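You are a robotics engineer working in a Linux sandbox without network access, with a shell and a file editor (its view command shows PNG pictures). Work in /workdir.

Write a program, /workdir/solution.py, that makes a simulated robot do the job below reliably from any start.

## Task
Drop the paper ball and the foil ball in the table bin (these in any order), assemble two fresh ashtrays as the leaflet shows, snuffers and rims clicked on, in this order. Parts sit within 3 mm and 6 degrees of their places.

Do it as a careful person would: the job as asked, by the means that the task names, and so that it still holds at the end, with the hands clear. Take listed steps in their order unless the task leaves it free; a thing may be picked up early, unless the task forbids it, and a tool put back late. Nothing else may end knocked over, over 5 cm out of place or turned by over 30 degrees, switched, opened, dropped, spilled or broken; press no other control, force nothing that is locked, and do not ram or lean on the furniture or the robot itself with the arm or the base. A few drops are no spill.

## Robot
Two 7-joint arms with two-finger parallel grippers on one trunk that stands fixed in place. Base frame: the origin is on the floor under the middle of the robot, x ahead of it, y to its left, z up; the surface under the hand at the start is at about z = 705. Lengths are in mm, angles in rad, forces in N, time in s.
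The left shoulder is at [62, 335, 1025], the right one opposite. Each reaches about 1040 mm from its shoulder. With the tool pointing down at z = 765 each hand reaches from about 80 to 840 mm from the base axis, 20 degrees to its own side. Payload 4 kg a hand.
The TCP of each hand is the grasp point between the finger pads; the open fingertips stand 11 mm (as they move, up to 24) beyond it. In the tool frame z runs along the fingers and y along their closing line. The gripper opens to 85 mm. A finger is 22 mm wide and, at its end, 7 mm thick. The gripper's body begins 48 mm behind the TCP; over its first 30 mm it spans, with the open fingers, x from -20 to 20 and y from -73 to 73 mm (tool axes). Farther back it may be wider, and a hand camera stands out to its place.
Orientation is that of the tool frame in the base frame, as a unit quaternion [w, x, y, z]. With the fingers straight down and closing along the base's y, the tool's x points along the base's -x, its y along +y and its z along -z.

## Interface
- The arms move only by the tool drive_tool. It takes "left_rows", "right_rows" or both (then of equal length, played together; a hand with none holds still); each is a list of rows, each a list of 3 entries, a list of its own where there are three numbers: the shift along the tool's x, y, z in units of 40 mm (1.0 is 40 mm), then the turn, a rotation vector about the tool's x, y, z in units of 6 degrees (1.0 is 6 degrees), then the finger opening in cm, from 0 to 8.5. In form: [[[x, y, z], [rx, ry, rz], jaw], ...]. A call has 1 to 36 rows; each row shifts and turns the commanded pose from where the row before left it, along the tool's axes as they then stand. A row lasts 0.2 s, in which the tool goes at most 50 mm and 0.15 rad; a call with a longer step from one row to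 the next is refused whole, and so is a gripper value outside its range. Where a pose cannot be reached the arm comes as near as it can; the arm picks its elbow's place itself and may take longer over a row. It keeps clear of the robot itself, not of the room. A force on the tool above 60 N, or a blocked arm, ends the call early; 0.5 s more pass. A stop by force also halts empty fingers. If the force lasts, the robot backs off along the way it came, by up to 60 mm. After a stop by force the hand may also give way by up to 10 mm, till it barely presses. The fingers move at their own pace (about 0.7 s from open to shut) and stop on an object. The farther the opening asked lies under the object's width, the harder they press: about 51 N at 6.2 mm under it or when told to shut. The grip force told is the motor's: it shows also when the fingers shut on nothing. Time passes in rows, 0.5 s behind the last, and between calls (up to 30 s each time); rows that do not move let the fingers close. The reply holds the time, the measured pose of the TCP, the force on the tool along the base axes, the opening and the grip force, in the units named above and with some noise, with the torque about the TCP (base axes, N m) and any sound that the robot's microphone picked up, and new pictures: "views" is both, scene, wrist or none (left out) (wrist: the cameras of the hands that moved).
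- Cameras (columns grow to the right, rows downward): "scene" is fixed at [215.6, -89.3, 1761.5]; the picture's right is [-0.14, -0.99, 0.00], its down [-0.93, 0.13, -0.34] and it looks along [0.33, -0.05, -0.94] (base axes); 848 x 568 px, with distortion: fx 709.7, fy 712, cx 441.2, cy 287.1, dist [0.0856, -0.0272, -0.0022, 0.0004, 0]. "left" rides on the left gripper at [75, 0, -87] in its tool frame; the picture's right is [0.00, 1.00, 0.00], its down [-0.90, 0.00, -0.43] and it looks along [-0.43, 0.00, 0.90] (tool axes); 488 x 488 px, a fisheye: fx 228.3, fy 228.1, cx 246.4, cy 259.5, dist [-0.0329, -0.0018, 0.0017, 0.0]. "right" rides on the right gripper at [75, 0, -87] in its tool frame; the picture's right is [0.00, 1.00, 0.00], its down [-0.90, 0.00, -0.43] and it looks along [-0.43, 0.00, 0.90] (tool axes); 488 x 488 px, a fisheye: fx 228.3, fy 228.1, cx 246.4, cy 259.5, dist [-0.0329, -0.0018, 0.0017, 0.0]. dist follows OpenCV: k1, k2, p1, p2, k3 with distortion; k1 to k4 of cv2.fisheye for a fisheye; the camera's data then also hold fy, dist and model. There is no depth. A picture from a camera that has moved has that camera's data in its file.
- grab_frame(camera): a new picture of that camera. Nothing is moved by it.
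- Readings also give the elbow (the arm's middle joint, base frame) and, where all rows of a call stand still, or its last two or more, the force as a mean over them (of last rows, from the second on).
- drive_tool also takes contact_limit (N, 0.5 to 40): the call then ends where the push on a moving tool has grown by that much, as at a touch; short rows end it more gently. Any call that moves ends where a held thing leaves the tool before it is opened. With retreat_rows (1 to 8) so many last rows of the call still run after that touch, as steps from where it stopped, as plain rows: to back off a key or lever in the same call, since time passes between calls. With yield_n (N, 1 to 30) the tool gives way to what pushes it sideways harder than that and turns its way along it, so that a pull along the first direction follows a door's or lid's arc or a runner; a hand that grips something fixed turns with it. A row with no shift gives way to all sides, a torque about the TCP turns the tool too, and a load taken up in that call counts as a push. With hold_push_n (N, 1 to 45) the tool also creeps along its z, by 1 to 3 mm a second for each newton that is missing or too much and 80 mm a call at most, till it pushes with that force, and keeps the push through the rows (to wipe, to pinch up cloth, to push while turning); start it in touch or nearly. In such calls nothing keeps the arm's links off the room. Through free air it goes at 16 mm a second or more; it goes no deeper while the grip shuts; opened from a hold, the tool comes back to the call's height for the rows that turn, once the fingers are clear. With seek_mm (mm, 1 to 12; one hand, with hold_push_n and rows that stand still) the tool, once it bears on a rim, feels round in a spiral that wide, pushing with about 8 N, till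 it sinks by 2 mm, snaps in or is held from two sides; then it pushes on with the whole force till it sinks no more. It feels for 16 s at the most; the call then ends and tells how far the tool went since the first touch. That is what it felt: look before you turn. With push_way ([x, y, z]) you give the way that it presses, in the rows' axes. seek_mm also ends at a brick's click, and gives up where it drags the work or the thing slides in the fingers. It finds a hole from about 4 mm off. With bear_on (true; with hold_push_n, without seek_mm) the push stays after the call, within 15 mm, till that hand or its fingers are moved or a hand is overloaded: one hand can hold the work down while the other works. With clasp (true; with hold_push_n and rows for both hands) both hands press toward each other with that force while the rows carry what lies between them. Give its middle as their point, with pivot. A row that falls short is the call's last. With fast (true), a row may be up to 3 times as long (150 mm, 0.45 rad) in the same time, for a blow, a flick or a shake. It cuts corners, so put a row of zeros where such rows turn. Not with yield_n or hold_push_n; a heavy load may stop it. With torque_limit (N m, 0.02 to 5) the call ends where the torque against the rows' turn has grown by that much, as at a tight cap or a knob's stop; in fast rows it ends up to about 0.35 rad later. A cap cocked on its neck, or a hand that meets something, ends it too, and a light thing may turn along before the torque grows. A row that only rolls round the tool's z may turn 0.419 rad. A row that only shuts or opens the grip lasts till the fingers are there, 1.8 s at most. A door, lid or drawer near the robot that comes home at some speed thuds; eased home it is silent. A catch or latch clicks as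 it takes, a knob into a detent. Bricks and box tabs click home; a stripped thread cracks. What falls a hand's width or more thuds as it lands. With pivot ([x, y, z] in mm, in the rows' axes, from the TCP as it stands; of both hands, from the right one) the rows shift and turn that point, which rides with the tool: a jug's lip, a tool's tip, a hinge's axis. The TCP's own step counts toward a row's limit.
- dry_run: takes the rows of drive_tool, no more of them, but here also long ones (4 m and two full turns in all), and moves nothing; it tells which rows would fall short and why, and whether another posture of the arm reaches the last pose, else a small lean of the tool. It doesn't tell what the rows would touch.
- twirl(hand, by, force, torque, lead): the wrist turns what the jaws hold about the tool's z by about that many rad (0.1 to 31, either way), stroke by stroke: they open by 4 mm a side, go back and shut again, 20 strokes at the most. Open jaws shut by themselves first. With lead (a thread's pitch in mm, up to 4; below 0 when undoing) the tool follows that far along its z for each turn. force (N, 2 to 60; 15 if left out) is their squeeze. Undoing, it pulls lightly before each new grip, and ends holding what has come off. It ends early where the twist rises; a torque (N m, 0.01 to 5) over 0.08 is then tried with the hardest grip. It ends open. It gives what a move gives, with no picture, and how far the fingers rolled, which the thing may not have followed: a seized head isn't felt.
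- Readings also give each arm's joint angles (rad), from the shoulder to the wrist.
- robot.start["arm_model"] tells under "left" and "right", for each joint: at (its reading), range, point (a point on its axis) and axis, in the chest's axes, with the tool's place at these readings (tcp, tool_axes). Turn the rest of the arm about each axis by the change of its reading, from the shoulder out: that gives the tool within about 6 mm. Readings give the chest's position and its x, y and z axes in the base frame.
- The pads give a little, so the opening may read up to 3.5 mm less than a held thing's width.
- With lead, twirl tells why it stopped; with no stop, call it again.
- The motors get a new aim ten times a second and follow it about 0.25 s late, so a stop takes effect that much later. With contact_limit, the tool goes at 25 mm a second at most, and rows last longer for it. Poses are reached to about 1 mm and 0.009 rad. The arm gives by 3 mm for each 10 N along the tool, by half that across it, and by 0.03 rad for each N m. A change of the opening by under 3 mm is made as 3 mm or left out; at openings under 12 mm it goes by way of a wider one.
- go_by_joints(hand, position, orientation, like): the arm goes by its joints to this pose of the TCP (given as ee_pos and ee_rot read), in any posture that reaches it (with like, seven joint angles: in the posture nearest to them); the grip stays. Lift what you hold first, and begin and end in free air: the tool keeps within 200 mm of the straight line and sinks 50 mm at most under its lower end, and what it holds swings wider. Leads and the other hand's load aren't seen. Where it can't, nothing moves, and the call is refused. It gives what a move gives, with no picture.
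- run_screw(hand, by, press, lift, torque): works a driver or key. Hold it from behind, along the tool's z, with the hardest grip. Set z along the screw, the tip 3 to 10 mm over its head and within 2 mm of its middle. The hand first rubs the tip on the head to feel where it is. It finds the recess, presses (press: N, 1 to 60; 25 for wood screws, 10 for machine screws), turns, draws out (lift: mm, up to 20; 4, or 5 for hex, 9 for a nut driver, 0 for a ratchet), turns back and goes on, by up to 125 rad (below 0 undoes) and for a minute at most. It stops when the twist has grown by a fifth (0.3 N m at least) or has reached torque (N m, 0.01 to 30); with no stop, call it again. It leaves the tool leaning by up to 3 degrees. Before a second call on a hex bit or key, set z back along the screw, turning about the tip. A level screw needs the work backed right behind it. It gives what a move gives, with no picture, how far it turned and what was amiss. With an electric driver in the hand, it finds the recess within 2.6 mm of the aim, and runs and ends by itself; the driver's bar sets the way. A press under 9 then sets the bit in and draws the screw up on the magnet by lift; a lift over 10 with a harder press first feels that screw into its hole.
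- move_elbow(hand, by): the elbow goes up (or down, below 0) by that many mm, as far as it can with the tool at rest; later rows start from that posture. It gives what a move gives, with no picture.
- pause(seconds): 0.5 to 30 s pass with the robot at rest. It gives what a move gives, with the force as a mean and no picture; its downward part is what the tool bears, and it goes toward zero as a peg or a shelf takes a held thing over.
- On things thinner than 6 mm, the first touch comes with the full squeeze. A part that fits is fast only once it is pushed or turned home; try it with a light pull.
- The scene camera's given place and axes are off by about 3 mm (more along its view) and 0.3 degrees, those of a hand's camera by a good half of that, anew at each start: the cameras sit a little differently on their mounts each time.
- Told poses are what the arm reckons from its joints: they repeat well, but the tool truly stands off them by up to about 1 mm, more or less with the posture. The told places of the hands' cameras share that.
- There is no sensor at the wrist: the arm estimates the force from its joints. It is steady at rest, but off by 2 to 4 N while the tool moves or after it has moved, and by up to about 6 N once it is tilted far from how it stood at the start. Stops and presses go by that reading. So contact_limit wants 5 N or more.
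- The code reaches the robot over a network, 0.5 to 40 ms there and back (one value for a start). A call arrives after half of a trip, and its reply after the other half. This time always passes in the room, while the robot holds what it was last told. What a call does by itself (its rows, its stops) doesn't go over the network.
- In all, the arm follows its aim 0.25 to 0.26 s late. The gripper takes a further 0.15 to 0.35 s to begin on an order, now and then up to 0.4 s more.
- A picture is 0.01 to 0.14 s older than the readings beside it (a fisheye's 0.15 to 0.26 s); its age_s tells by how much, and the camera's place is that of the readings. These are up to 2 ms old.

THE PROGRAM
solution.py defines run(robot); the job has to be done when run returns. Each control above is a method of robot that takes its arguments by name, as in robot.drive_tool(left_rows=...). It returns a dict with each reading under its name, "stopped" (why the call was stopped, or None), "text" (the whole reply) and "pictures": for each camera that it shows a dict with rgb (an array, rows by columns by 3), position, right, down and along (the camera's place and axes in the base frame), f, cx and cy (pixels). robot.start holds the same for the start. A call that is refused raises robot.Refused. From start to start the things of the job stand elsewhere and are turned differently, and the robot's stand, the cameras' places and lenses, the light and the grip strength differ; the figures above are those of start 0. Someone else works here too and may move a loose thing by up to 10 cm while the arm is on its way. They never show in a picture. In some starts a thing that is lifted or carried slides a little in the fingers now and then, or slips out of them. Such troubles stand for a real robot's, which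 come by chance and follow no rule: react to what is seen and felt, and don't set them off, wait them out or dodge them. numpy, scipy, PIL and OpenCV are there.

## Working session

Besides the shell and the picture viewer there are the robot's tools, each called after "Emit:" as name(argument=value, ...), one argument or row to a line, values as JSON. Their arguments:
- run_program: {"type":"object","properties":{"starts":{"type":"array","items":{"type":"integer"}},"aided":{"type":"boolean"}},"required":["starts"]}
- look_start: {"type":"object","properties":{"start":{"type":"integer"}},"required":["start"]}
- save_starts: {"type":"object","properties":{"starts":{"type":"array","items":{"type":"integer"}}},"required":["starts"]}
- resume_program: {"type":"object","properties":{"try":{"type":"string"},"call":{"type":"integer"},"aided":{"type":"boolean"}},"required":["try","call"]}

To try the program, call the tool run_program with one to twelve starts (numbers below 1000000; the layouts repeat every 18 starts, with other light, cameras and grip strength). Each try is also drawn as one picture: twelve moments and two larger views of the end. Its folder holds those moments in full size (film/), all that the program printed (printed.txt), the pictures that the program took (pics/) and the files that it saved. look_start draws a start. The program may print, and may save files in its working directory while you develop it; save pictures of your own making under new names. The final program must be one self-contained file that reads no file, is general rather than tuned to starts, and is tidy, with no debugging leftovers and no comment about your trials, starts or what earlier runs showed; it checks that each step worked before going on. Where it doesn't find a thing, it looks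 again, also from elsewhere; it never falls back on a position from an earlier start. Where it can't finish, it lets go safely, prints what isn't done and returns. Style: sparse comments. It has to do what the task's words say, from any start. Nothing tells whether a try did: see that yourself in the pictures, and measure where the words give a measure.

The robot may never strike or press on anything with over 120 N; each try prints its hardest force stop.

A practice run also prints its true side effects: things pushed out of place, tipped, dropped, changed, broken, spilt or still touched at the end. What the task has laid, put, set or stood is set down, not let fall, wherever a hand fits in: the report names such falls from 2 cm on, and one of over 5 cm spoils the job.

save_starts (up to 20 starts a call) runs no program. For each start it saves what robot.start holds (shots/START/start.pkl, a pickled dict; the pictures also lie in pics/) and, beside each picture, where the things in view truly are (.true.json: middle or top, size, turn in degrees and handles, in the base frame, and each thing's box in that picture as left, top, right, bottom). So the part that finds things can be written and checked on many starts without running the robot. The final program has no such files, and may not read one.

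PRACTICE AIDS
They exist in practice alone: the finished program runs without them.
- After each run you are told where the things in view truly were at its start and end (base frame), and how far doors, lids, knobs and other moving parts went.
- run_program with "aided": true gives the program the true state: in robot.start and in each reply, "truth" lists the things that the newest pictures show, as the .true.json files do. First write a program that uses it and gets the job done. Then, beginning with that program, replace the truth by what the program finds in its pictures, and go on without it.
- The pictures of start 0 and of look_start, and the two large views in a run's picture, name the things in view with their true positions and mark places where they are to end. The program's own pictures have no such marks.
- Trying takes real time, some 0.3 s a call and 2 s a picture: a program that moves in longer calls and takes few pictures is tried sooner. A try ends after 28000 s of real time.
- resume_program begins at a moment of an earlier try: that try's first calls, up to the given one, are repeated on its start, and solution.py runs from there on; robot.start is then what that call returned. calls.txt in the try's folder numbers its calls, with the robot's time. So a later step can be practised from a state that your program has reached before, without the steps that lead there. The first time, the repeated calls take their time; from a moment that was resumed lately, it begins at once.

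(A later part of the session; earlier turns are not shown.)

Emit:
run_program(
  starts=[120,121,122,123,124,125,126,128,133,136,137,141],
  aided=true,
)

```text
start 120: the program ran to its end; ended at 754 s after 551 calls; force stops 0; side effects: none; picture: runs/021_start120/film.png
truly, at the start (base frame, mm): paper ball middle [577.0, 14.0, 720.0], turned -77.0 degrees; table bin middle [631.0, -167.0, 755.0], turned -86.0 degrees; foil ball middle [565.0, -34.0, 720.0], turned 19.0 degrees; ashtray stand middle [428.0, -5.0, 716.0], turned -90.0 degrees; steel dish middle [390.0, 202.0, 730.0], turned -90.0 degrees; black liner middle [532.0, 221.0, 731.0], turned -31.0 degrees; steel grate middle [546.0, 355.0, 720.0], turned 61.0 degrees; steel dish middle [379.0, -224.0, 730.0], turned -87.0 degrees; black liner middle [491.0, -201.0, 731.0], turned -165.0 degrees; steel grate middle [498.0, -393.0, 720.0], turned 2.0 degrees; brass snuffer middle [452.0, 268.0, 722.0], turned 180.0 degrees; notched rim middle [402.0, 370.0, 720.0], turned 27.0 degrees; brass snuffer middle [533.0, -273.0, 722.0], turned 12.0 degrees; notched rim middle [371.0, -400.0, 719.0], turned 4.0 degrees; green parts board middle [441.0, -287.0, 709.0], turned -87.0 degrees; green parts board middle [448.0, 268.0, 709.0], turned -90.0 degrees
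truly, at the end (base frame, mm): paper ball middle [632.0, -169.0, 721.0], turned -128.0 degrees; table bin middle [631.0, -167.0, 755.0], turned -86.0 degrees; foil ball middle [661.0, -164.0, 719.0], turned -93.0 degrees; ashtray stand middle [429.0, -2.0, 716.0], turned -91.0 degrees; steel dish middle [430.0, 54.0, 738.0], turned 149.0 degrees; black liner middle [429.0, 54.0, 743.0], turned -124.0 degrees; steel grate middle [429.0, 53.0, 748.0], turned -91.0 degrees; steel dish middle [429.0, -57.0, 738.0], turned -40.0 degrees; black liner middle [430.0, -57.0, 743.0], turned -91.0 degrees; steel grate middle [429.0, -57.0, 748.0], turned 89.0 degrees; brass snuffer middle [429.0, 54.0, 764.0], turned 90.0 degrees; notched rim middle [430.0, 54.0, 757.0], turned -92.0 degrees; brass snuffer middle [430.0, -57.0, 764.0], turned 102.0 degrees; notched rim middle [429.0, -57.0, 757.0], turned 148.0 degrees; green parts board middle [441.0, -287.0, 709.0], turned -87.0 degrees; green parts board middle [448.0, 268.0, 709.0], turned -90.0 degrees
133 M dish is not where it was seen; 153 M dish slipped out; 203 M dish slipped out; 215 M dish does not go into its place; 295 M liner does not go into its place; 370 M liner does not go into its place; 446 M liner does not go into its place; 704 M rim slipped out

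start 121: the program ran to its end; ended at 553 s after 379 calls; force stops 0; side effects: none; picture: runs/021_start121/film.png
truly, at the start (base frame, mm): paper ball middle [767.0, -60.0, 720.0], turned -91.0 degrees; table bin middle [720.0, -286.0, 755.0], turned -91.0 degrees; foil ball middle [783.0, -187.0, 716.0], turned 36.0 degrees; ashtray stand middle [573.0, -100.0, 716.0], turned -90.0 degrees; steel dish middle [522.0, 88.0, 730.0], turned -95.0 degrees; black liner middle [646.0, 94.0, 731.0], turned -60.0 degrees; steel grate middle [613.0, 256.0, 720.0], turned -77.0 degrees; steel dish middle [484.0, -291.0, 730.0], turned -91.0 degrees; black liner middle [602.0, -293.0, 731.0], turned -91.0 degrees; steel grate middle [599.0, -425.0, 720.0], turned -91.0 degrees; brass snuffer middle [552.0, 168.0, 722.0], turned 180.0 degrees; notched rim middle [467.0, 221.0, 720.0], turned -113.0 degrees; brass snuffer middle [544.0, -358.0, 722.0], turned 179.0 degrees; notched rim middle [477.0, -452.0, 720.0], turned -118.0 degrees; green parts board middle [540.0, -358.0, 709.0], turned -91.0 degrees; ashtray middle [748.0, -497.0, 724.0], turned -166.0 degrees
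truly, at the end (base frame, mm): table bin middle [720.0, -286.0, 755.0], turned -91.0 degrees; foil ball middle [722.0, -311.0, 722.0], turned 163.0 degrees; ashtray stand middle [573.0, -100.0, 716.0], turned -90.0 degrees; steel dish middle [574.0, -45.0, 738.0], turned 175.0 degrees; black liner middle [575.0, -45.0, 743.0], turned -141.0 degrees; steel grate middle [574.0, -46.0, 748.0], turned -90.0 degrees; steel dish middle [574.0, -156.0, 738.0], turned -52.0 degrees; black liner middle [575.0, -156.0, 743.0], turned -1.0 degrees; steel grate middle [575.0, -156.0, 748.0], turned 90.0 degrees; brass snuffer middle [575.0, -45.0, 764.0], turned 99.0 degrees; notched rim middle [574.0, -45.0, 757.0], turned 152.0 degrees; brass snuffer middle [575.0, -156.0, 764.0], turned -90.0 degrees; notched rim middle [574.0, -156.0, 757.0], turned 31.0 degrees; green parts board middle [548.0, 168.0, 709.0], turned -90.0 degrees; green parts board middle [540.0, -358.0, 709.0], turned -91.0 degrees; ashtray middle [748.0, -497.0, 724.0], turned -166.0 degrees
179 M dish slipped out; 452 M rim slipped out

start 122: the program ran to its end; ended at 583 s after 425 calls; force stops 0; side effects: none; picture: runs/021_start122/film.png
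truly, at the start (base frame, mm): paper ball middle [752.0, -122.0, 720.0], turned -58.0 degrees; table bin middle [730.0, -309.0, 755.0], turned -89.0 degrees; foil ball middle [691.0, -120.0, 716.0], turned -163.0 degrees; ashtray stand middle [523.0, -109.0, 716.0], turned -90.0 degrees; steel dish middle [490.0, 102.0, 730.0], turned -90.0 degrees; black liner middle [662.0, 99.0, 730.0], turned 146.0 degrees; steel grate middle [640.0, 287.0, 720.0], turned -178.0 degrees; steel dish middle [486.0, -305.0, 730.0], turned -89.0 degrees; black liner middle [604.0, -304.0, 731.0], turned -89.0 degrees; steel grate middle [605.0, -436.0, 720.0], turned -89.0 degrees; brass snuffer middle [465.0, 175.0, 722.0], turned -46.0 degrees; notched rim middle [486.0, 300.0, 719.0], turned 15.0 degrees; brass snuffer middle [549.0, -371.0, 722.0], turned -179.0 degrees; notched rim middle [478.0, -468.0, 720.0], turned -26.0 degrees; green parts board middle [545.0, -371.0, 709.0], turned -89.0 degrees; green parts board middle [548.0, 168.0, 709.0], turned -90.0 degrees
truly, at the end (base frame, mm): paper ball middle [733.0, -300.0, 720.0], turned -49.0 degrees; table bin middle [730.0, -309.0, 755.0], turned -89.0 degrees; ashtray stand middle [524.0, -109.0, 716.0], turned -90.0 degrees; steel dish middle [525.0, -53.0, 738.0], turned 179.0 degrees; black liner middle [526.0, -53.0, 743.0], turned 68.0 degrees; steel grate middle [525.0, -53.0, 748.0], turned 92.0 degrees; steel dish middle [525.0, -165.0, 738.0], turned 31.0 degrees; black liner middle [526.0, -166.0, 743.0], turned 2.0 degrees; steel grate middle [526.0, -166.0, 748.0], turned 91.0 degrees; brass snuffer middle [526.0, -53.0, 764.0], turned -117.0 degrees; notched rim middle [525.0, -53.0, 757.0],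 turned -91.0 degrees; brass snuffer middle [526.0, -166.0, 764.0], turned -88.0 degrees; notched rim middle [525.0, -165.0, 757.0], turned 31.0 degrees; green parts board middle [548.0, 168.0, 709.0], turned -90.0 degrees; green parts board middle [545.0, -371.0, 709.0], turned -89.0 degrees; ashtray middle [748.0, -497.0, 724.0], turned -166.0 degrees
289 M grate does not go into its place; 321 turn grate; 367 turn grate; 395 M snuffer does not go into its place; 439 M snuffer slipped out

start 123: the program ran to its end; ended at 643 s after 448 calls; force stops 0; side effects: none; picture: runs/021_start123/film.png
truly, at the start (base frame, mm): paper ball middle [559.0, 10.0, 720.0], turned -101.0 degrees; table bin middle [574.0, -200.0, 755.0], turned -93.0 degrees; foil ball middle [647.0, 19.0, 716.0], turned 167.0 degrees; ashtray stand middle [400.0, 4.0, 716.0], turned -90.0 degrees; steel dish middle [340.0, 202.0, 730.0], turned -90.0 degrees; black liner middle [458.0, 202.0, 731.0], turned -90.0 degrees; steel grate middle [505.0, 314.0, 720.0], turned 160.0 degrees; steel dish middle [336.0, -190.0, 730.0], turned -91.0 degrees; black liner middle [454.0, -191.0, 731.0], turned -91.0 degrees; steel grate middle [452.0, -323.0, 720.0], turned -91.0 degrees; brass snuffer middle [437.0, 410.0, 714.0], turned -5.0 degrees; notched rim middle [328.0, 331.0, 720.0], turned -68.0 degrees; brass snuffer middle [368.0, -273.0, 722.0], turned -140.0 degrees; notched rim middle [316.0, -386.0, 718.0], turned -3.0 degrees; green parts board middle [393.0, -256.0, 709.0], turned -91.0 degrees; paper scrap middle [604.0, -387.0, 715.0], its own corners [[611.0, -367.0, 717.0], [583.0, -383.0, 709.0], [598.0, -404.0, 710.0], [621.0, -388.0, 710.0]],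 100% lying open
truly, at the end (base frame, mm): paper ball middle [575.0, -201.0, 721.0], turned -137.0 degrees; table bin middle [574.0, -200.0, 755.0], turned -93.0 degrees; foil ball middle [547.0, -210.0, 720.0], turned -144.0 degrees; ashtray stand middle [400.0, 4.0, 716.0], turned -90.0 degrees; steel dish middle [400.0, 60.0, 738.0], turned 169.0 degrees; black liner middle [401.0, 59.0, 743.0], turned -170.0 degrees; steel grate middle [401.0, 59.0, 748.0], turned 90.0 degrees; steel dish middle [401.0, -51.0, 738.0], turned 9.0 degrees; black liner middle [402.0, -51.0, 743.0], turned -10.0 degrees; steel grate middle [401.0, -51.0, 748.0], turned -90.0 degrees; brass snuffer middle [401.0, 59.0, 764.0], turned 151.0 degrees; notched rim middle [400.0, 60.0, 757.0], turned 149.0 degrees; brass snuffer middle [402.0, -51.0, 764.0], turned -40.0 degrees; notched rim middle [401.0, -51.0, 757.0], turned 151.0 degrees; green parts board middle [398.0, 268.0, 709.0], turned -90.0 degrees; green parts board middle [393.0, -256.0, 709.0], turned -91.0 degrees
456 M snuffer slipped out; 522 M rim slipped out; 596 M rim slipped out

start 124: the program ran to its end; ended at 538 s after 374 calls; force stops 0; side effects: none; picture: runs/021_start124/film.png
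truly, at the start (base frame, mm): paper ball middle [629.0, 67.0, 720.0], turned -58.0 degrees; table bin middle [621.0, -132.0, 755.0], turned -88.0 degrees; foil ball middle [657.0, 23.0, 720.0], turned -58.0 degrees; ashtray stand middle [454.0, 46.0, 716.0], turned -96.0 degrees; steel dish middle [390.0, 252.0, 730.0], turned -90.0 degrees; black liner middle [508.0, 252.0, 731.0], turned -90.0 degrees; steel grate middle [554.0, 370.0, 720.0], turned 22.0 degrees; steel dish middle [367.0, -142.0, 730.0], turned 86.0 degrees; black liner middle [496.0, -153.0, 731.0], turned -91.0 degrees; steel grate middle [495.0, -285.0, 720.0], turned -91.0 degrees; brass snuffer middle [468.0, 349.0, 722.0], turned 49.0 degrees; notched rim middle [385.0, 435.0, 720.0], turned -178.0 degrees; brass snuffer middle [440.0, -219.0, 722.0], turned 179.0 degrees; notched rim middle [355.0, -313.0, 720.0], turned 33.0 degrees; green parts board middle [436.0, -219.0, 709.0], turned -91.0 degrees; paper scrap middle [654.0, -337.0, 715.0], its own corners [[661.0, -317.0, 717.0], [633.0, -333.0, 709.0], [648.0, -354.0, 710.0], [671.0, -338.0, 710.0]], 100% lying open
truly, at the end (base frame, mm): paper ball middle [632.0, -121.0, 720.0], turned -99.0 degrees; table bin middle [621.0, -132.0, 755.0], turned -88.0 degrees; foil ball middle [649.0, -139.0, 719.0], turned 91.0 degrees; ashtray stand middle [454.0, 47.0, 716.0], turned -96.0 degrees; steel dish middle [460.0, 101.0, 738.0], turned 150.0 degrees; black liner middle [461.0, 101.0, 743.0], turned 180.0 degrees; steel grate middle [461.0, 101.0, 748.0], turned -96.0 degrees; steel dish middle [448.0, -9.0, 738.0], turned 107.0 degrees; black liner middle [449.0, -8.0, 743.0], turned -11.0 degrees; steel grate middle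 [449.0, -8.0, 748.0], turned -96.0 degrees; brass snuffer middle [461.0, 101.0, 764.0], turned -42.0 degrees; notched rim middle [460.0, 101.0, 757.0], turned 147.0 degrees; brass snuffer middle [449.0, -8.0, 764.0], turned -101.0 degrees; notched rim middle [448.0, -9.0, 757.0], turned -98.0 degrees; green parts board middle [448.0, 318.0, 709.0], turned -90.0 degrees; green parts board middle [436.0, -219.0, 709.0], turned -91.0 degrees
109 M paper ball is not where it was seen

start 125: the program ran to its end; ended at 529 s after 367 calls; force stops 0; side effects: none; picture: runs/021_start125/film.png
truly, at the start (base frame, mm): paper ball middle [751.0, -42.0, 720.0], turned -61.0 degrees; table bin middle [729.0, -235.0, 755.0], turned -92.0 degrees; foil ball middle [777.0, -87.0, 720.0], turned -61.0 degrees; ashtray stand middle [557.0, -52.0, 716.0], turned -88.0 degrees; steel dish middle [474.0, 140.0, 730.0], turned 86.0 degrees; black liner middle [605.0, 137.0, 731.0], turned 154.0 degrees; steel grate middle [642.0, 289.0, 720.0], turned -88.0 degrees; steel dish middle [490.0, -252.0, 730.0], turned -90.0 degrees; black liner middle [608.0, -252.0, 731.0], turned -90.0 degrees; steel grate middle [608.0, -384.0, 720.0], turned -90.0 degrees; brass snuffer middle [583.0, 214.0, 722.0], turned -176.0 degrees; notched rim middle [454.0, 351.0, 718.0], turned 149.0 degrees; brass snuffer middle [506.0, -340.0, 722.0], turned 53.0 degrees; notched rim middle [493.0, -439.0, 720.0], turned -1.0 degrees; green parts board middle [548.0, -318.0, 709.0], turned -90.0 degrees; green parts board middle [536.0, 222.0, 709.0], turned -89.0 degrees
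truly, at the end (base frame, mm): paper ball middle [723.0, -203.0, 721.0], turned -22.0 degrees; table bin middle [729.0, -235.0, 755.0], turned -92.0 degrees; ashtray stand middle [557.0, -52.0, 716.0], turned -88.0 degrees; steel dish middle [556.0, 4.0, 738.0], turned -16.0 degrees; black liner middle [556.0, 4.0, 743.0], turned 74.0 degrees; steel grate middle [556.0, 4.0, 748.0], turned 92.0 degrees; steel dish middle [559.0, -107.0, 738.0], turned 22.0 degrees; black liner middle [559.0, -107.0, 743.0], turned -1.0 degrees; steel grate middle [559.0, -106.0, 748.0], turned -88.0 degrees; brass snuffer middle [556.0, 4.0, 764.0], turned 92.0 degrees; notched rim middle [556.0, 4.0, 757.0], turned 32.0 degrees; brass snuffer middle [559.0, -107.0, 764.0], turned 143.0 degrees; notched rim middle [559.0, -107.0, 757.0], turned 32.0 degrees; green parts board middle [536.0, 222.0, 709.0], turned -89.0 degrees; green parts board middle [548.0, -318.0, 709.0], turned -90.0 degrees; ashtray middle [748.0, -447.0, 724.0], turned -166.0 degrees
481 M rim slipped out

start 126: the program ran to its end; ended at 583 s after 412 calls; force stops 0; side effects: none; picture: runs/021_start126/film.png
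truly, at the start (base frame, mm): paper ball middle [677.0, -50.0, 720.0], turned -92.0 degrees; table bin middle [683.0, -288.0, 755.0], turned -87.0 degrees; foil ball middle [643.0, -178.0, 716.0], turned -17.0 degrees; ashtray stand middle [493.0, -90.0, 716.0], turned -81.0 degrees; steel dish middle [436.0, 141.0, 730.0], turned -92.0 degrees; black liner middle [577.0, 154.0, 731.0], turned 0.0 degrees; steel grate middle [558.0, 269.0, 720.0], turned -92.0 degrees; steel dish middle [440.0, -302.0, 730.0], turned -90.0 degrees; black liner middle [558.0, -302.0, 731.0], turned -90.0 degrees; steel grate middle [558.0, -434.0, 720.0], turned -90.0 degrees; brass snuffer middle [515.0, 87.0, 722.0], turned 88.0 degrees; notched rim middle [443.0, 273.0, 720.0], turned 178.0 degrees; brass snuffer middle [517.0, -513.0, 714.0], turned -4.0 degrees; notched rim middle [443.0, -434.0, 720.0], turned 180.0 degrees; green parts board middle [498.0, -368.0, 709.0], turned -90.0 degrees; green parts board middle [496.0, 205.0, 709.0], turned -92.0 degrees
truly, at the end (base frame, mm): paper ball middle [682.0, -295.0, 720.0], turned -160.0 degrees; table bin middle [683.0, -288.0, 755.0], turned -87.0 degrees; foil ball middle [664.0, -312.0, 719.0], turned -74.0 degrees; ashtray stand middle [494.0, -90.0, 716.0], turned -81.0 degrees; steel dish middle [485.0, -35.0, 738.0], turned 179.0 degrees; black liner middle [486.0, -36.0, 743.0], turned -82.0 degrees; steel grate middle [486.0, -36.0, 748.0], turned 99.0 degrees; steel dish middle [503.0, -145.0, 738.0], turned -48.0 degrees; black liner middle [504.0, -145.0, 743.0], turned -5.0 degrees; steel grate middle [504.0, -145.0, 748.0], turned -80.0 degrees; brass snuffer middle [486.0, -36.0, 764.0], turned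 18.0 degrees; notched rim middle [485.0, -35.0, 757.0], turned 160.0 degrees; brass snuffer middle [504.0, -145.0, 764.0], turned -66.0 degrees; notched rim middle [503.0, -145.0, 757.0], turned -80.0 degrees; green parts board middle [496.0, 205.0, 709.0], turned -92.0 degrees; green parts board middle [498.0, -368.0, 709.0], turned -90.0 degrees
301 turn grate

start 128: the program ran to its end; ended at 688 s after 489 calls; force stops 0; side effects: none; picture: runs/021_start128/film.png
truly, at the start (base frame, mm): paper ball middle [639.0, 138.0, 720.0], turned -98.0 degrees; table bin middle [629.0, -103.0, 755.0], turned -86.0 degrees; foil ball middle [591.0, 13.0, 716.0], turned -47.0 degrees; ashtray stand middle [480.0, 110.0, 716.0], turned -88.0 degrees; steel dish middle [372.0, 360.0, 730.0], turned 103.0 degrees; black liner middle [565.0, 299.0, 730.0], turned 169.0 degrees; steel grate middle [548.0, 410.0, 720.0], turned 163.0 degrees; steel dish middle [367.0, -92.0, 730.0], turned 54.0 degrees; black liner middle [508.0, -102.0, 731.0], turned -90.0 degrees; steel grate middle [508.0, -234.0, 720.0], turned -90.0 degrees; brass snuffer middle [390.0, 228.0, 714.0], turned 175.0 degrees; notched rim middle [424.0, 483.0, 720.0], turned 169.0 degrees; brass snuffer middle [489.0, -316.0, 714.0], turned 0.0 degrees; notched rim middle [393.0, -234.0, 720.0], turned 180.0 degrees; green parts board middle [448.0, -168.0, 709.0], turned -90.0 degrees; green parts board middle [448.0, 368.0, 709.0], turned -90.0 degrees
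truly, at the end (base frame, mm): paper ball middle [628.0, -121.0, 721.0], turned -169.0 degrees; table bin middle [629.0, -103.0, 755.0], turned -86.0 degrees; foil ball middle [648.0, -77.0, 720.0], turned 1.0 degrees; ashtray stand middle [480.0, 110.0, 716.0], turned -87.0 degrees; steel dish middle [478.0, 165.0, 738.0], turned 52.0 degrees; black liner middle [478.0, 165.0, 743.0], turned 79.0 degrees; steel grate middle [478.0, 165.0, 748.0], turned 92.0 degrees; steel dish middle [483.0, 55.0, 738.0], turned 135.0 degrees; black liner middle [484.0, 55.0, 743.0], turned -19.0 degrees; steel grate middle [484.0, 55.0, 748.0], turned -87.0 degrees; brass snuffer middle [478.0, 165.0, 764.0], turned -151.0 degrees; notched rim middle [478.0, 165.0, 757.0], turned 34.0 degrees; brass snuffer middle [484.0, 55.0, 764.0], turned -99.0 degrees; notched rim middle [483.0, 55.0, 757.0], turned -89.0 degrees; green parts board middle [448.0, -168.0, 709.0], turned -90.0 degrees; green parts board middle [448.0, 368.0, 709.0], turned -90.0 degrees
103 M paper ball is not where it was seen

start 133: the program ran to its end; ended at 774 s after 542 calls; force stops 0; side effects: none; picture: runs/021_start133/film.png
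truly, at the start (base frame, mm): paper ball middle [753.0, -66.0, 720.0], turned -90.0 degrees; table bin middle [730.0, -255.0, 755.0], turned -91.0 degrees; foil ball middle [697.0, -42.0, 716.0], turned 22.0 degrees; ashtray stand middle [570.0, -54.0, 716.0], turned -90.0 degrees; steel dish middle [490.0, 152.0, 730.0], turned -90.0 degrees; black liner middle [646.0, 134.0, 731.0], turned 19.0 degrees; steel grate middle [644.0, 273.0, 720.0], turned -87.0 degrees; steel dish middle [490.0, -252.0, 730.0], turned -90.0 degrees; black liner middle [608.0, -252.0, 731.0], turned -90.0 degrees; steel grate middle [608.0, -384.0, 720.0], turned -90.0 degrees; brass snuffer middle [602.0, 364.0, 714.0], turned 177.0 degrees; notched rim middle [469.0, 316.0, 719.0], turned -51.0 degrees; brass snuffer middle [552.0, -318.0, 722.0], turned 180.0 degrees; notched rim middle [465.0, -411.0, 720.0], turned -139.0 degrees; green parts board middle [548.0, -318.0, 709.0], turned -90.0 degrees; green parts board middle [548.0, 218.0, 709.0], turned -90.0 degrees
truly, at the end (base frame, mm): table bin middle [730.0, -255.0, 755.0], turned -91.0 degrees; ashtray stand middle [570.0, -54.0, 716.0], turned -90.0 degrees; steel dish middle [570.0, 1.0, 738.0], turned -140.0 degrees; black liner middle [571.0, 1.0, 743.0], turned -61.0 degrees; steel grate middle [571.0, 2.0, 748.0], turned -90.0 degrees; steel dish middle [571.0, -110.0, 738.0], turned -50.0 degrees; black liner middle [571.0, -109.0, 743.0], turned 0.0 degrees; steel grate middle [571.0, -109.0, 748.0], turned 90.0 degrees; brass snuffer middle [571.0, 1.0, 764.0], turned 9.0 degrees; notched rim middle [570.0, 1.0, 757.0], turned -88.0 degrees; brass snuffer middle [571.0, -109.0, 764.0], turned 1.0 degrees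; notched rim middle [571.0, -110.0, 757.0], turned -92.0 degrees; green parts board middle [548.0, 218.0, 709.0], turned -90.0 degrees; green parts board middle [548.0, -318.0, 709.0], turned -90.0 degrees; ashtray middle [748.0, -447.0, 724.0], turned -166.0 degrees; sponge middle [750.0, 430.0, 721.0]
147 M dish slipped out; 182 M dish slipped out; 372 M snuffer slipped out; 535 M lying snuffer slipped out; 709 M rim slipped out; 728 M rim slipped out

start 136: the program ran to its end; ended at 656 s after 463 calls; force stops 0; side effects: none; picture: runs/021_start136/film.png
truly, at the start (base frame, mm): paper ball middle [738.0, 88.0, 720.0], turned -71.0 degrees; table bin middle [727.0, -145.0, 755.0], turned -90.0 degrees; foil ball middle [674.0, -41.0, 716.0], turned -80.0 degrees; ashtray stand middle [529.0, 44.0, 716.0], turned 52.0 degrees; steel dish middle [454.0, 265.0, 730.0], turned 95.0 degrees; black liner middle [604.0, 256.0, 731.0], turned -94.0 degrees; steel grate middle [614.0, 388.0, 720.0], turned -94.0 degrees; steel dish middle [490.0, -152.0, 730.0], turned -90.0 degrees; black liner middle [608.0, -152.0, 731.0], turned -90.0 degrees; steel grate middle [608.0, -284.0, 720.0], turned -90.0 degrees; brass snuffer middle [632.0, 468.0, 714.0], turned 0.0 degrees; notched rim middle [475.0, 433.0, 719.0], turned 109.0 degrees; brass snuffer middle [490.0, -230.0, 722.0], turned -38.0 degrees; notched rim middle [476.0, -312.0, 720.0], turned 103.0 degrees; green parts board middle [548.0, -218.0, 709.0], turned -90.0 degrees; green parts board middle [549.0, 327.0, 709.0], turned -94.0 degrees
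truly, at the end (base frame, mm): paper ball middle [707.0, -159.0, 722.0], turned -156.0 degrees; table bin middle [727.0, -145.0, 755.0], turned -90.0 degrees; foil ball middle [757.0, -147.0, 719.0], turned -53.0 degrees; ashtray stand middle [529.0, 44.0, 716.0], turned 52.0 degrees; steel dish middle [564.0, 87.0, 738.0], turned 134.0 degrees; black liner middle [565.0, 87.0, 743.0], turned 175.0 degrees; steel grate middle [565.0, 87.0, 748.0], turned -127.0 degrees; steel dish middle [496.0, 0.0, 738.0], turned 11.0 degrees; black liner middle [496.0, -1.0, 743.0], turned -18.0 degrees; steel grate middle [496.0, 0.0, 748.0], turned 54.0 degrees; brass snuffer middle [565.0, 87.0, 764.0], turned 179.0 degrees; notched rim middle [564.0, 87.0, 757.0], turned -8.0 degrees; brass snuffer middle [496.0, -1.0, 764.0], turned 24.0 degrees; notched rim middle [496.0, 0.0, 757.0], turned 110.0 degrees; green parts board middle [549.0, 327.0, 709.0], turned -94.0 degrees; green parts board middle [548.0, -218.0, 709.0], turned -90.0 degrees
216 M liner does not go into its place; 318 turn grate; 338 M grate slipped out; 386 turn grate; 575 M fingers do not get round the rim; 593 turn rim

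start 137: the program ran to its end; ended at 624 s after 436 calls; force stops 0; side effects: none; picture: runs/021_start137/film.png
truly, at the start (base frame, mm): paper ball middle [676.0, 68.0, 720.0], turned -94.0 degrees; table bin middle [680.0, -143.0, 755.0], turned -95.0 degrees; foil ball middle [707.0, 12.0, 720.0], turned -109.0 degrees; ashtray stand middle [514.0, 44.0, 716.0], turned -85.0 degrees; steel dish middle [426.0, 229.0, 730.0], turned -13.0 degrees; black liner middle [590.0, 321.0, 731.0], turned 75.0 degrees; steel grate middle [558.0, 447.0, 719.0], turned 113.0 degrees; steel dish middle [440.0, -152.0, 730.0], turned -90.0 degrees; black liner middle [558.0, -152.0, 731.0], turned -90.0 degrees; steel grate middle [558.0, -284.0, 720.0], turned -90.0 degrees; brass snuffer middle [565.0, 170.0, 714.0], turned 160.0 degrees; notched rim middle [416.0, 441.0, 718.0], turned 120.0 degrees; brass snuffer middle [502.0, -218.0, 722.0], turned 180.0 degrees; notched rim middle [412.0, -293.0, 720.0], turned -116.0 degrees; green parts board middle [498.0, 318.0, 709.0], turned -90.0 degrees; green parts board middle [498.0, -218.0, 709.0], turned -90.0 degrees
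truly, at the end (base frame, mm): table bin middle [680.0, -143.0, 755.0], turned -95.0 degrees; ashtray stand middle [514.0, 44.0, 716.0], turned -85.0 degrees; steel dish middle [510.0, 99.0, 738.0], turned -113.0 degrees; black liner middle [511.0, 99.0, 743.0], turned -15.0 degrees; steel grate middle [511.0, 99.0, 748.0], turned 94.0 degrees; steel dish middle [519.0, -11.0, 738.0], turned -59.0 degrees; black liner middle [520.0, -11.0, 743.0], turned -11.0 degrees; steel grate middle [520.0, -11.0, 748.0], turned -86.0 degrees; brass snuffer middle [511.0, 99.0, 764.0], turned -45.0 degrees; notched rim middle [510.0, 99.0, 757.0], turned 34.0 degrees; brass snuffer middle [520.0, -11.0, 764.0], turned -86.0 degrees; notched rim middle [519.0, -11.0, 757.0], turned -83.0 degrees; green parts board middle [502.0, 314.0, 709.0], turned -88.0 degrees; green parts board middle [498.0, -218.0, 709.0], turned -90.0 degrees; ashtray middle [698.0, -347.0, 724.0], turned -166.0 degrees; sponge middle [700.0, 530.0, 721.0]
347 M snuffer does not go into its place; 499 M snuffer does not go into its place

start 141: the program ran to its end; ended at 610 s after 410 calls; force stops 0; side effects: none; picture: runs/021_start141/film.png
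truly, at the start (base frame, mm): paper ball middle [559.0, 10.0, 720.0], turned -101.0 degrees; table bin middle [574.0, -200.0, 755.0], turned -93.0 degrees; foil ball middle [647.0, 19.0, 716.0], turned 167.0 degrees; ashtray stand middle [400.0, 4.0, 716.0], turned -90.0 degrees; steel dish middle [340.0, 202.0, 730.0], turned -90.0 degrees; black liner middle [458.0, 202.0, 731.0], turned -90.0 degrees; steel grate middle [505.0, 314.0, 720.0], turned 160.0 degrees; steel dish middle [336.0, -190.0, 730.0], turned -91.0 degrees; black liner middle [454.0, -191.0, 731.0], turned -91.0 degrees; steel grate middle [452.0, -323.0, 720.0], turned -91.0 degrees; brass snuffer middle [437.0, 410.0, 714.0], turned -5.0 degrees; notched rim middle [328.0, 331.0, 720.0], turned -68.0 degrees; brass snuffer middle [368.0, -273.0, 722.0], turned -140.0 degrees; notched rim middle [316.0, -386.0, 718.0], turned -3.0 degrees; green parts board middle [393.0, -256.0, 709.0], turned -91.0 degrees; paper scrap middle [604.0, -387.0, 715.0], its own corners [[611.0, -367.0, 717.0], [583.0, -383.0, 709.0], [598.0, -404.0, 710.0], [621.0, -388.0, 710.0]], 100% lying open
truly, at the end (base frame, mm): paper ball middle [562.0, -168.0, 718.0], turned 176.0 degrees; table bin middle [574.0, -200.0, 755.0], turned -93.0 degrees; foil ball middle [567.0, -234.0, 721.0], turned -32.0 degrees; ashtray stand middle [400.0, 4.0, 716.0], turned -90.0 degrees; steel dish middle [400.0, 59.0, 738.0], turned 169.0 degrees; black liner middle [400.0, 59.0, 743.0], turned -170.0 degrees; steel grate middle [400.0, 59.0, 748.0], turned 89.0 degrees; steel dish middle [400.0, -51.0, 738.0], turned 10.0 degrees; black liner middle [401.0, -51.0, 743.0], turned -11.0 degrees; steel grate middle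 [401.0, -51.0, 748.0], turned -90.0 degrees; brass snuffer middle [400.0, 59.0, 764.0], turned 161.0 degrees; notched rim middle [400.0, 59.0, 757.0], turned 149.0 degrees; brass snuffer middle [401.0, -51.0, 764.0], turned -86.0 degrees; notched rim middle [400.0, -51.0, 757.0], turned 152.0 degrees; green parts board middle [398.0, 268.0, 709.0], turned -90.0 degrees; green parts board middle [393.0, -256.0, 709.0], turned -91.0 degrees
345 M snuffer slipped out
```

```bash
cd /workdir/runs && sed -n '/^ 12[0-9]\./,/^ 46[0-9]\./p' 021_start120/log.txt | grep -v " look \| grip \|^$" | cut -c1-175
```

```text
 121.0 c75  feel False [ 630.7 -166.9  806.8] left [ 0.1  0.2 -0.1] F [ 0.2  2.1 -3.2] foot 780.2
 126.7 c80 in bin True
 126.7 c80 DONE right paper ball cpu 9 
 129.9 c83 located dish [ 379.6 -223.   729.8] tilt 0.2 sc 0.95 ERR [ 0.6  1.  -0.2] true tilt 0 yaw -87.0
 132.7 c86 measured dish [ 379.6 -223.   730. ] tilt 0.0 sc 0.53 ERR [-34.4  52.   -0. ] true tilt 0 yaw -85.0
 132.7 c86 MISHAP the dish is not where it was seen
 141.5 c94 located dish [ 413.9 -274.1  729.7] tilt 1.2 sc 0.94 ERR [-0.1  0.9 -0.3] true tilt 0 yaw -85.0
 143.9 c97 measured dish [ 414.  -274.1  730. ] tilt 0.0 sc 0.99 ERR [-0.   0.9 -0. ] true tilt 0 yaw -85.0
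 149.0 c100  feel False [ 394.  -238.2  749.4] left [ 0.9 -0.3 -0.3] F [ 0.3  0.8 -2.4] None
 152.9 c103 STOP stopped in row 6 (right hand): the held thing left the tool; the commanded pose is now the measured one
 152.9 c103 MISHAP the dish slipped out
 161.5 c111 located dish [ 412.4 -204.   729.7] tilt 0.9 sc 0.94 ERR [-0.6  1.  -0.3] true tilt 0 yaw -71.0
 164.0 c114 measured dish [ 412.4 -204.   730. ] tilt 0.0 sc 0.99 ERR [-0.6  1.  -0. ] true tilt 0 yaw -71.0
 169.6 c118  feel False [ 391.2 -167.3  749.1] left [-0.3  0.5 -0.6] F [ 0.3  0.7 -2.8] None
 172.0 c120  choose look_down cost 8.6 [ 384.9 -135.1  782.3] [-0.3  0.2  0.  60. ]
 174.5 c123 load [  0.8 -41.8 -36.4] [-0.4 -0. ] dish [ 421.2 -155.6  762.6] tilt 0.4 sc 0.95 ERR [ 0.2  0.4 -0.4] true tilt 0 yaw -41.0
 174.5 c123 seat [427.6 -59.6 721.1] loadx -6 [-0.   0.3  0.1] angle -90.1
 180.7 c128  feel True [391.6 -39.  757.2] left [0.5 0.2 7.8] F [ 1.3 -1.  -1.5] foot 720.8
 186.5 c133 seated dish [427.4 -59.  738. ] tilt 0.0 sc 1.00 ERR [-0.6  1.  -0. ] true tilt 0 yaw -40.0
 189.2 c134 DONE right dish cpu 14 
 192.3 c137 located dish [390.1 201.5 729.8] tilt 2.6 sc 0.96 ERR [ 0.1 -0.5 -0.2] true tilt 0 yaw -90.0
 194.6 c140 measured dish [390.2 201.6 730. ] tilt 0.0 sc 0.99 ERR [ 0.2 -0.4 -0. ] true tilt 0 yaw -90.0
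 200.6 c144  feel False [389.2 244.4 749.2] left [-1.   1.  -0.5] F [-0.9 -0.3 -0.8] None
 203.1 c146 MISHAP the dish slipped out
 210.0 c151 load [  0.  -41.8 -40.9] [-0.4 -0. ] dish [417.1 145.9 757.3] tilt 0.6 sc 0.93 ERR [ 0.1 -0.1  1.3] true tilt 0 yaw 158.0
 210.0 c151 seat [428.4  51.5 721.2] loadx -11 [-0.  -0.6  0.2] angle -90.2
 215.4 c156  feel True [468.5  36.6 770.5] left [ 0.8 -0.4 16.6] F [-0.6 -0.6 -0.7] foot 729.7
 215.4 c156 MISHAP the dish does not go into its place
 217.9 c158  choose look_down cost 9.3 [457.7 132.6 787.4] [   0.4   -0.1    0.  -110. ]
 220.3 c161 load [ -0.  -41.9 -48.9] [-0.2 -0. ] dish [418.6 147.  755.2] tilt 0.2 sc 0.92 ERR [0.6 0.  0.2] true tilt 0 yaw 158.0
 220.3 c161 seat [428.4  51.3 721.3] loadx -10 [-0.  -0.6  0.3] angle -90.2
 226.6 c166  feel True [468.2  36.9 770.4] left [0.4 0.1 8.5] F [-0.4 -1.2  0.3] foot 721.6
 233.0 c171 seated dish [428.7  51.5 738. ] tilt 0.0 sc 0.99 ERR [-0.3  0.5 -0. ] true tilt 0 yaw 158.0
 235.7 c172 DONE left dish cpu 16 
 239.0 c175 located liner [ 498.3 -194.6  731. ] tilt 0.2 sc 0.92 ERR [ 0.3  0.4 -0. ] true tilt 0 yaw -170.0
 241.3 c178 measured liner [ 498.3 -194.4  731.5] tilt 0.0 sc 0.92 ERR [0.3 0.6 0.5] true tilt 0 yaw -170.0
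 245.4 c180  feel False [ 497.8 -194.5  757. ] left [-0.5 -0.1  0.2] F [ 1.  -1.3 -1.7] None
 252.1 c185 load [  1.1   0.  -44.4] [-0.1 -0. ] liner [ 428.1 -143.6  791.1] tilt 0.2 sc 0.94 ERR [0.1 0.4 0.1] true tilt 0 yaw -90.0
 252.1 c185 seat [427.6 -59.  721.1] loadx 0 [0.  0.8 0.1] angle -90.4
 260.8 c190  feel True [428.  -60.6 769.1] left [ 0.4 -0.6  7.7] F [ 0.4 -0.8 -0.9] foot 724.7
 267.2 c195 seated liner [427.7 -58.9 743.5] tilt 0.0 sc 1.00 ERR [-0.3  1.1  0.5] true tilt 0 yaw -90.0
 269.9 c196 DONE right liner cpu 17 
 273.2 c199 located liner [532.9 221.  731.1] tilt 2.4 sc 0.86 ERR [0.9 0.  0.1] true tilt 0 yaw -31.0
 275.6 c202 measured liner [532.6 220.7 731.5] tilt 0.0 sc 0.86 ERR [ 0.6 -0.3  0.5] true tilt 0 yaw -31.0
 281.0 c206  feel False [533.4 220.5 756.5] left [ 0.8 -0.2 -0.3] F [ 0.5 -0.8 -1.5] None
 287.5 c211 load [ -0.7   0.  -43.5] [-0.1  0. ] liner [427.4 138.8 792. ] tilt 0.4 sc 0.00 ERR [ 0.4 -1.2 13. ] true tilt 1 yaw -123.0
 287.5 c211 seat [428.8  51.4 721.1] loadx -1 [-0.  -0.4  0.1] angle -90.4
 294.6 c216  feel True [429.4  50.8 781.9] left [ 0.6  0.2 21.4] F [ 0.8  0.1 -0.1] foot 738.4
 294.6 c216 MISHAP the liner does not go into its place
 297.1 c218  choose look_down cost 9.0 [428.8 137.  816.7] [  0.1  -0.    0.  -90. ]
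 299.4 c221 load [ -0.7   0.  -43.5] [-0.1  0. ] liner [429.2 137.8 791.1] tilt 0.3 sc 0.00 ERR [ 0.2 -1.2 13.1] true tilt 0 yaw -123.0
 299.4 c221 seat [428.6  52.  720.9] loadx 1 [ 0.  -0.  -0.1] angle -90.3
 305.7 c225  feel True [428.2  51.4 782. ] left [-0.4  0.3 21.5] F [-1.1  0.5  0.7] foot 738.5
 311.1 c229  feel True [430.   51.2 781.9] left [ 0.2  0.1 21.4] F [-1.3 -2.1  0.5] foot 738.4
 316.5 c233  feel True [427.8  51.9 782.3] left [-0.2 -0.3 21.8] F [ 0.7 -2.5 -0.4] foot 738.8
 322.0 c237  feel True [427.9  49.5 782. ] left [-0.1 -0.6 21.5] F [-0.4 -1.   0.3] foot 738.5
 327.4 c241  feel True [427.4  51.4 781.8] left [ 0.   0.3 21.3] F [-2.6 -1.3 -1.4] foot 738.3
 332.9 c245  feel True [429.6  50.3 781.9] left [ 0.4  0.2 21.4] F [-0.4 -0.4  0.4] foot 738.4
 338.2 c249  feel True [428.9  52.3 781.8] left [-0.3  0.1 21.3] F [-1.  -0.7 -2.2] foot 738.3
 343.7 c253  feel True [431.9  50.6 781.8] left [ 1.1 -0.5 21.3] F [-1.2 -0.8 -0.8] foot 738.3
 349.0 c257  feel True [429.7  52.9 781.8] left [ 0.  -0.1 21.3] F [ 0.8 -1.7 -0.4] foot 738.3
 354.5 c261  feel True [427.8  52.7 781.7] left [ 0.3 -0.3 21.2] F [ 1.  -1.6  0.2] foot 738.2
 359.9 c265  feel True [426.8  51.  781.8] left [ 0.4 -0.1 21.3] F [ 0.1  0.7 -0.2] foot 738.3
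 365.2 c269  feel True [427.5  50.  782.2] left [ 0.   0.8 21.7] F [1.6 2.  0.3] foot 738.7
 370.4 c273  feel True [430.2  49.8 782.6] left [ 0.5  0.6 22.1] F [-0.9 -1.6 -0.9] foot 739.1
 370.4 c273 MISHAP the liner does not go into its place
 372.8 c275  choose look_down cost 17.0 [428.6 137.1 816.7] [  0.1  -0.    0.  -90. ]
 375.1 c278 load [ -0.7   0.  -43.5] [-0.1  0. ] liner [428.4 138.2 791.1] tilt 0.2 sc 0.00 ERR [ 0.4 -1.8 13.1] true tilt 2 yaw -124.0
 375.1 c278 seat [429.7  52.4 721.1] loadx -1 [-0.  -0.8  0.1] angle -90.7
 380.9 c281  feel True [430.2  51.7 781.7] left [ 0.5  0.2 21.2] F [-2.5  0.1 -3.2] foot 738.2
 386.3 c285  feel True [430.6  51.5 781.9] left [-0.3 -0.  21.4] F [-1.9  0.4 -1.5] foot 738.4
 391.9 c289  feel True [429.6  52.4 781.6] left [ 0.5 -0.2 21.1] F [ 0.1 -0.3 -1.3] foot 738.1
 397.3 c293  feel True [428.6  50.8 781.5] left [-0.5  0.3 21. ] F [ 0.2 -0.4 -0.8] foot 738.0
 402.6 c297  feel True [428.7  51.6 781.7] left [ 0.2  0.1 21.2] F [ 0.8 -0.4  0.3] foot 738.2
 408.2 c301  feel True [430.   50.6 781.6] left [-0.3  0.1 21.1] F [-0.6 -0.2 -1.3] foot 738.1
 413.4 c305  feel True [430.5  52.5 781.7] left [ 0.2 -0.1 21.2] F [-1.6 -1.3 -0.7] foot 738.2
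 418.7 c309  feel True [432.1  51.7 781.9] left [ 0.2  0.2 21.4] F [-0.9 -1.  -0.7] foot 738.4
 424.3 c313  feel True [430.8  53.  781.8] left [ 0.  -0.4 21.3] F [-1.5 -1.2 -0.1] foot 738.3
 429.8 c317  feel True [428.3  53.5 781.7] left [-0.3  0.1 21.2] F [ 1.6 -1.8 -1. ] foot 738.2
 435.2 c321  feel True [428.1  51.7 781.7] left [ 0.6  0.2 21.2] F [-1.7 -1.2 -1.5] foot 738.2
 440.5 c325  feel True [428.6  50.9 781.9] left [ 0.   1.3 21.4] F [-0.6  3.2 -0.2] foot 738.4
 445.9 c329  feel True [430.8  50.7 782.7] left [ 0.   1.1 22.2] F [-0.9  0.8 -1. ] foot 739.2
 445.9 c329 MISHAP the liner does not go into its place
 453.2 c334  feel True [407.7 209.7 769.7] left [ 1.2 -0.  23.2] F [-0.5  0.2  1.9] foot 726.2
 458.8 c339 located liner [405.  211.9 731. ] tilt 3.0 sc 0.86 ERR [ 0.  -0.1  0. ] true tilt 0 yaw -64.0
```

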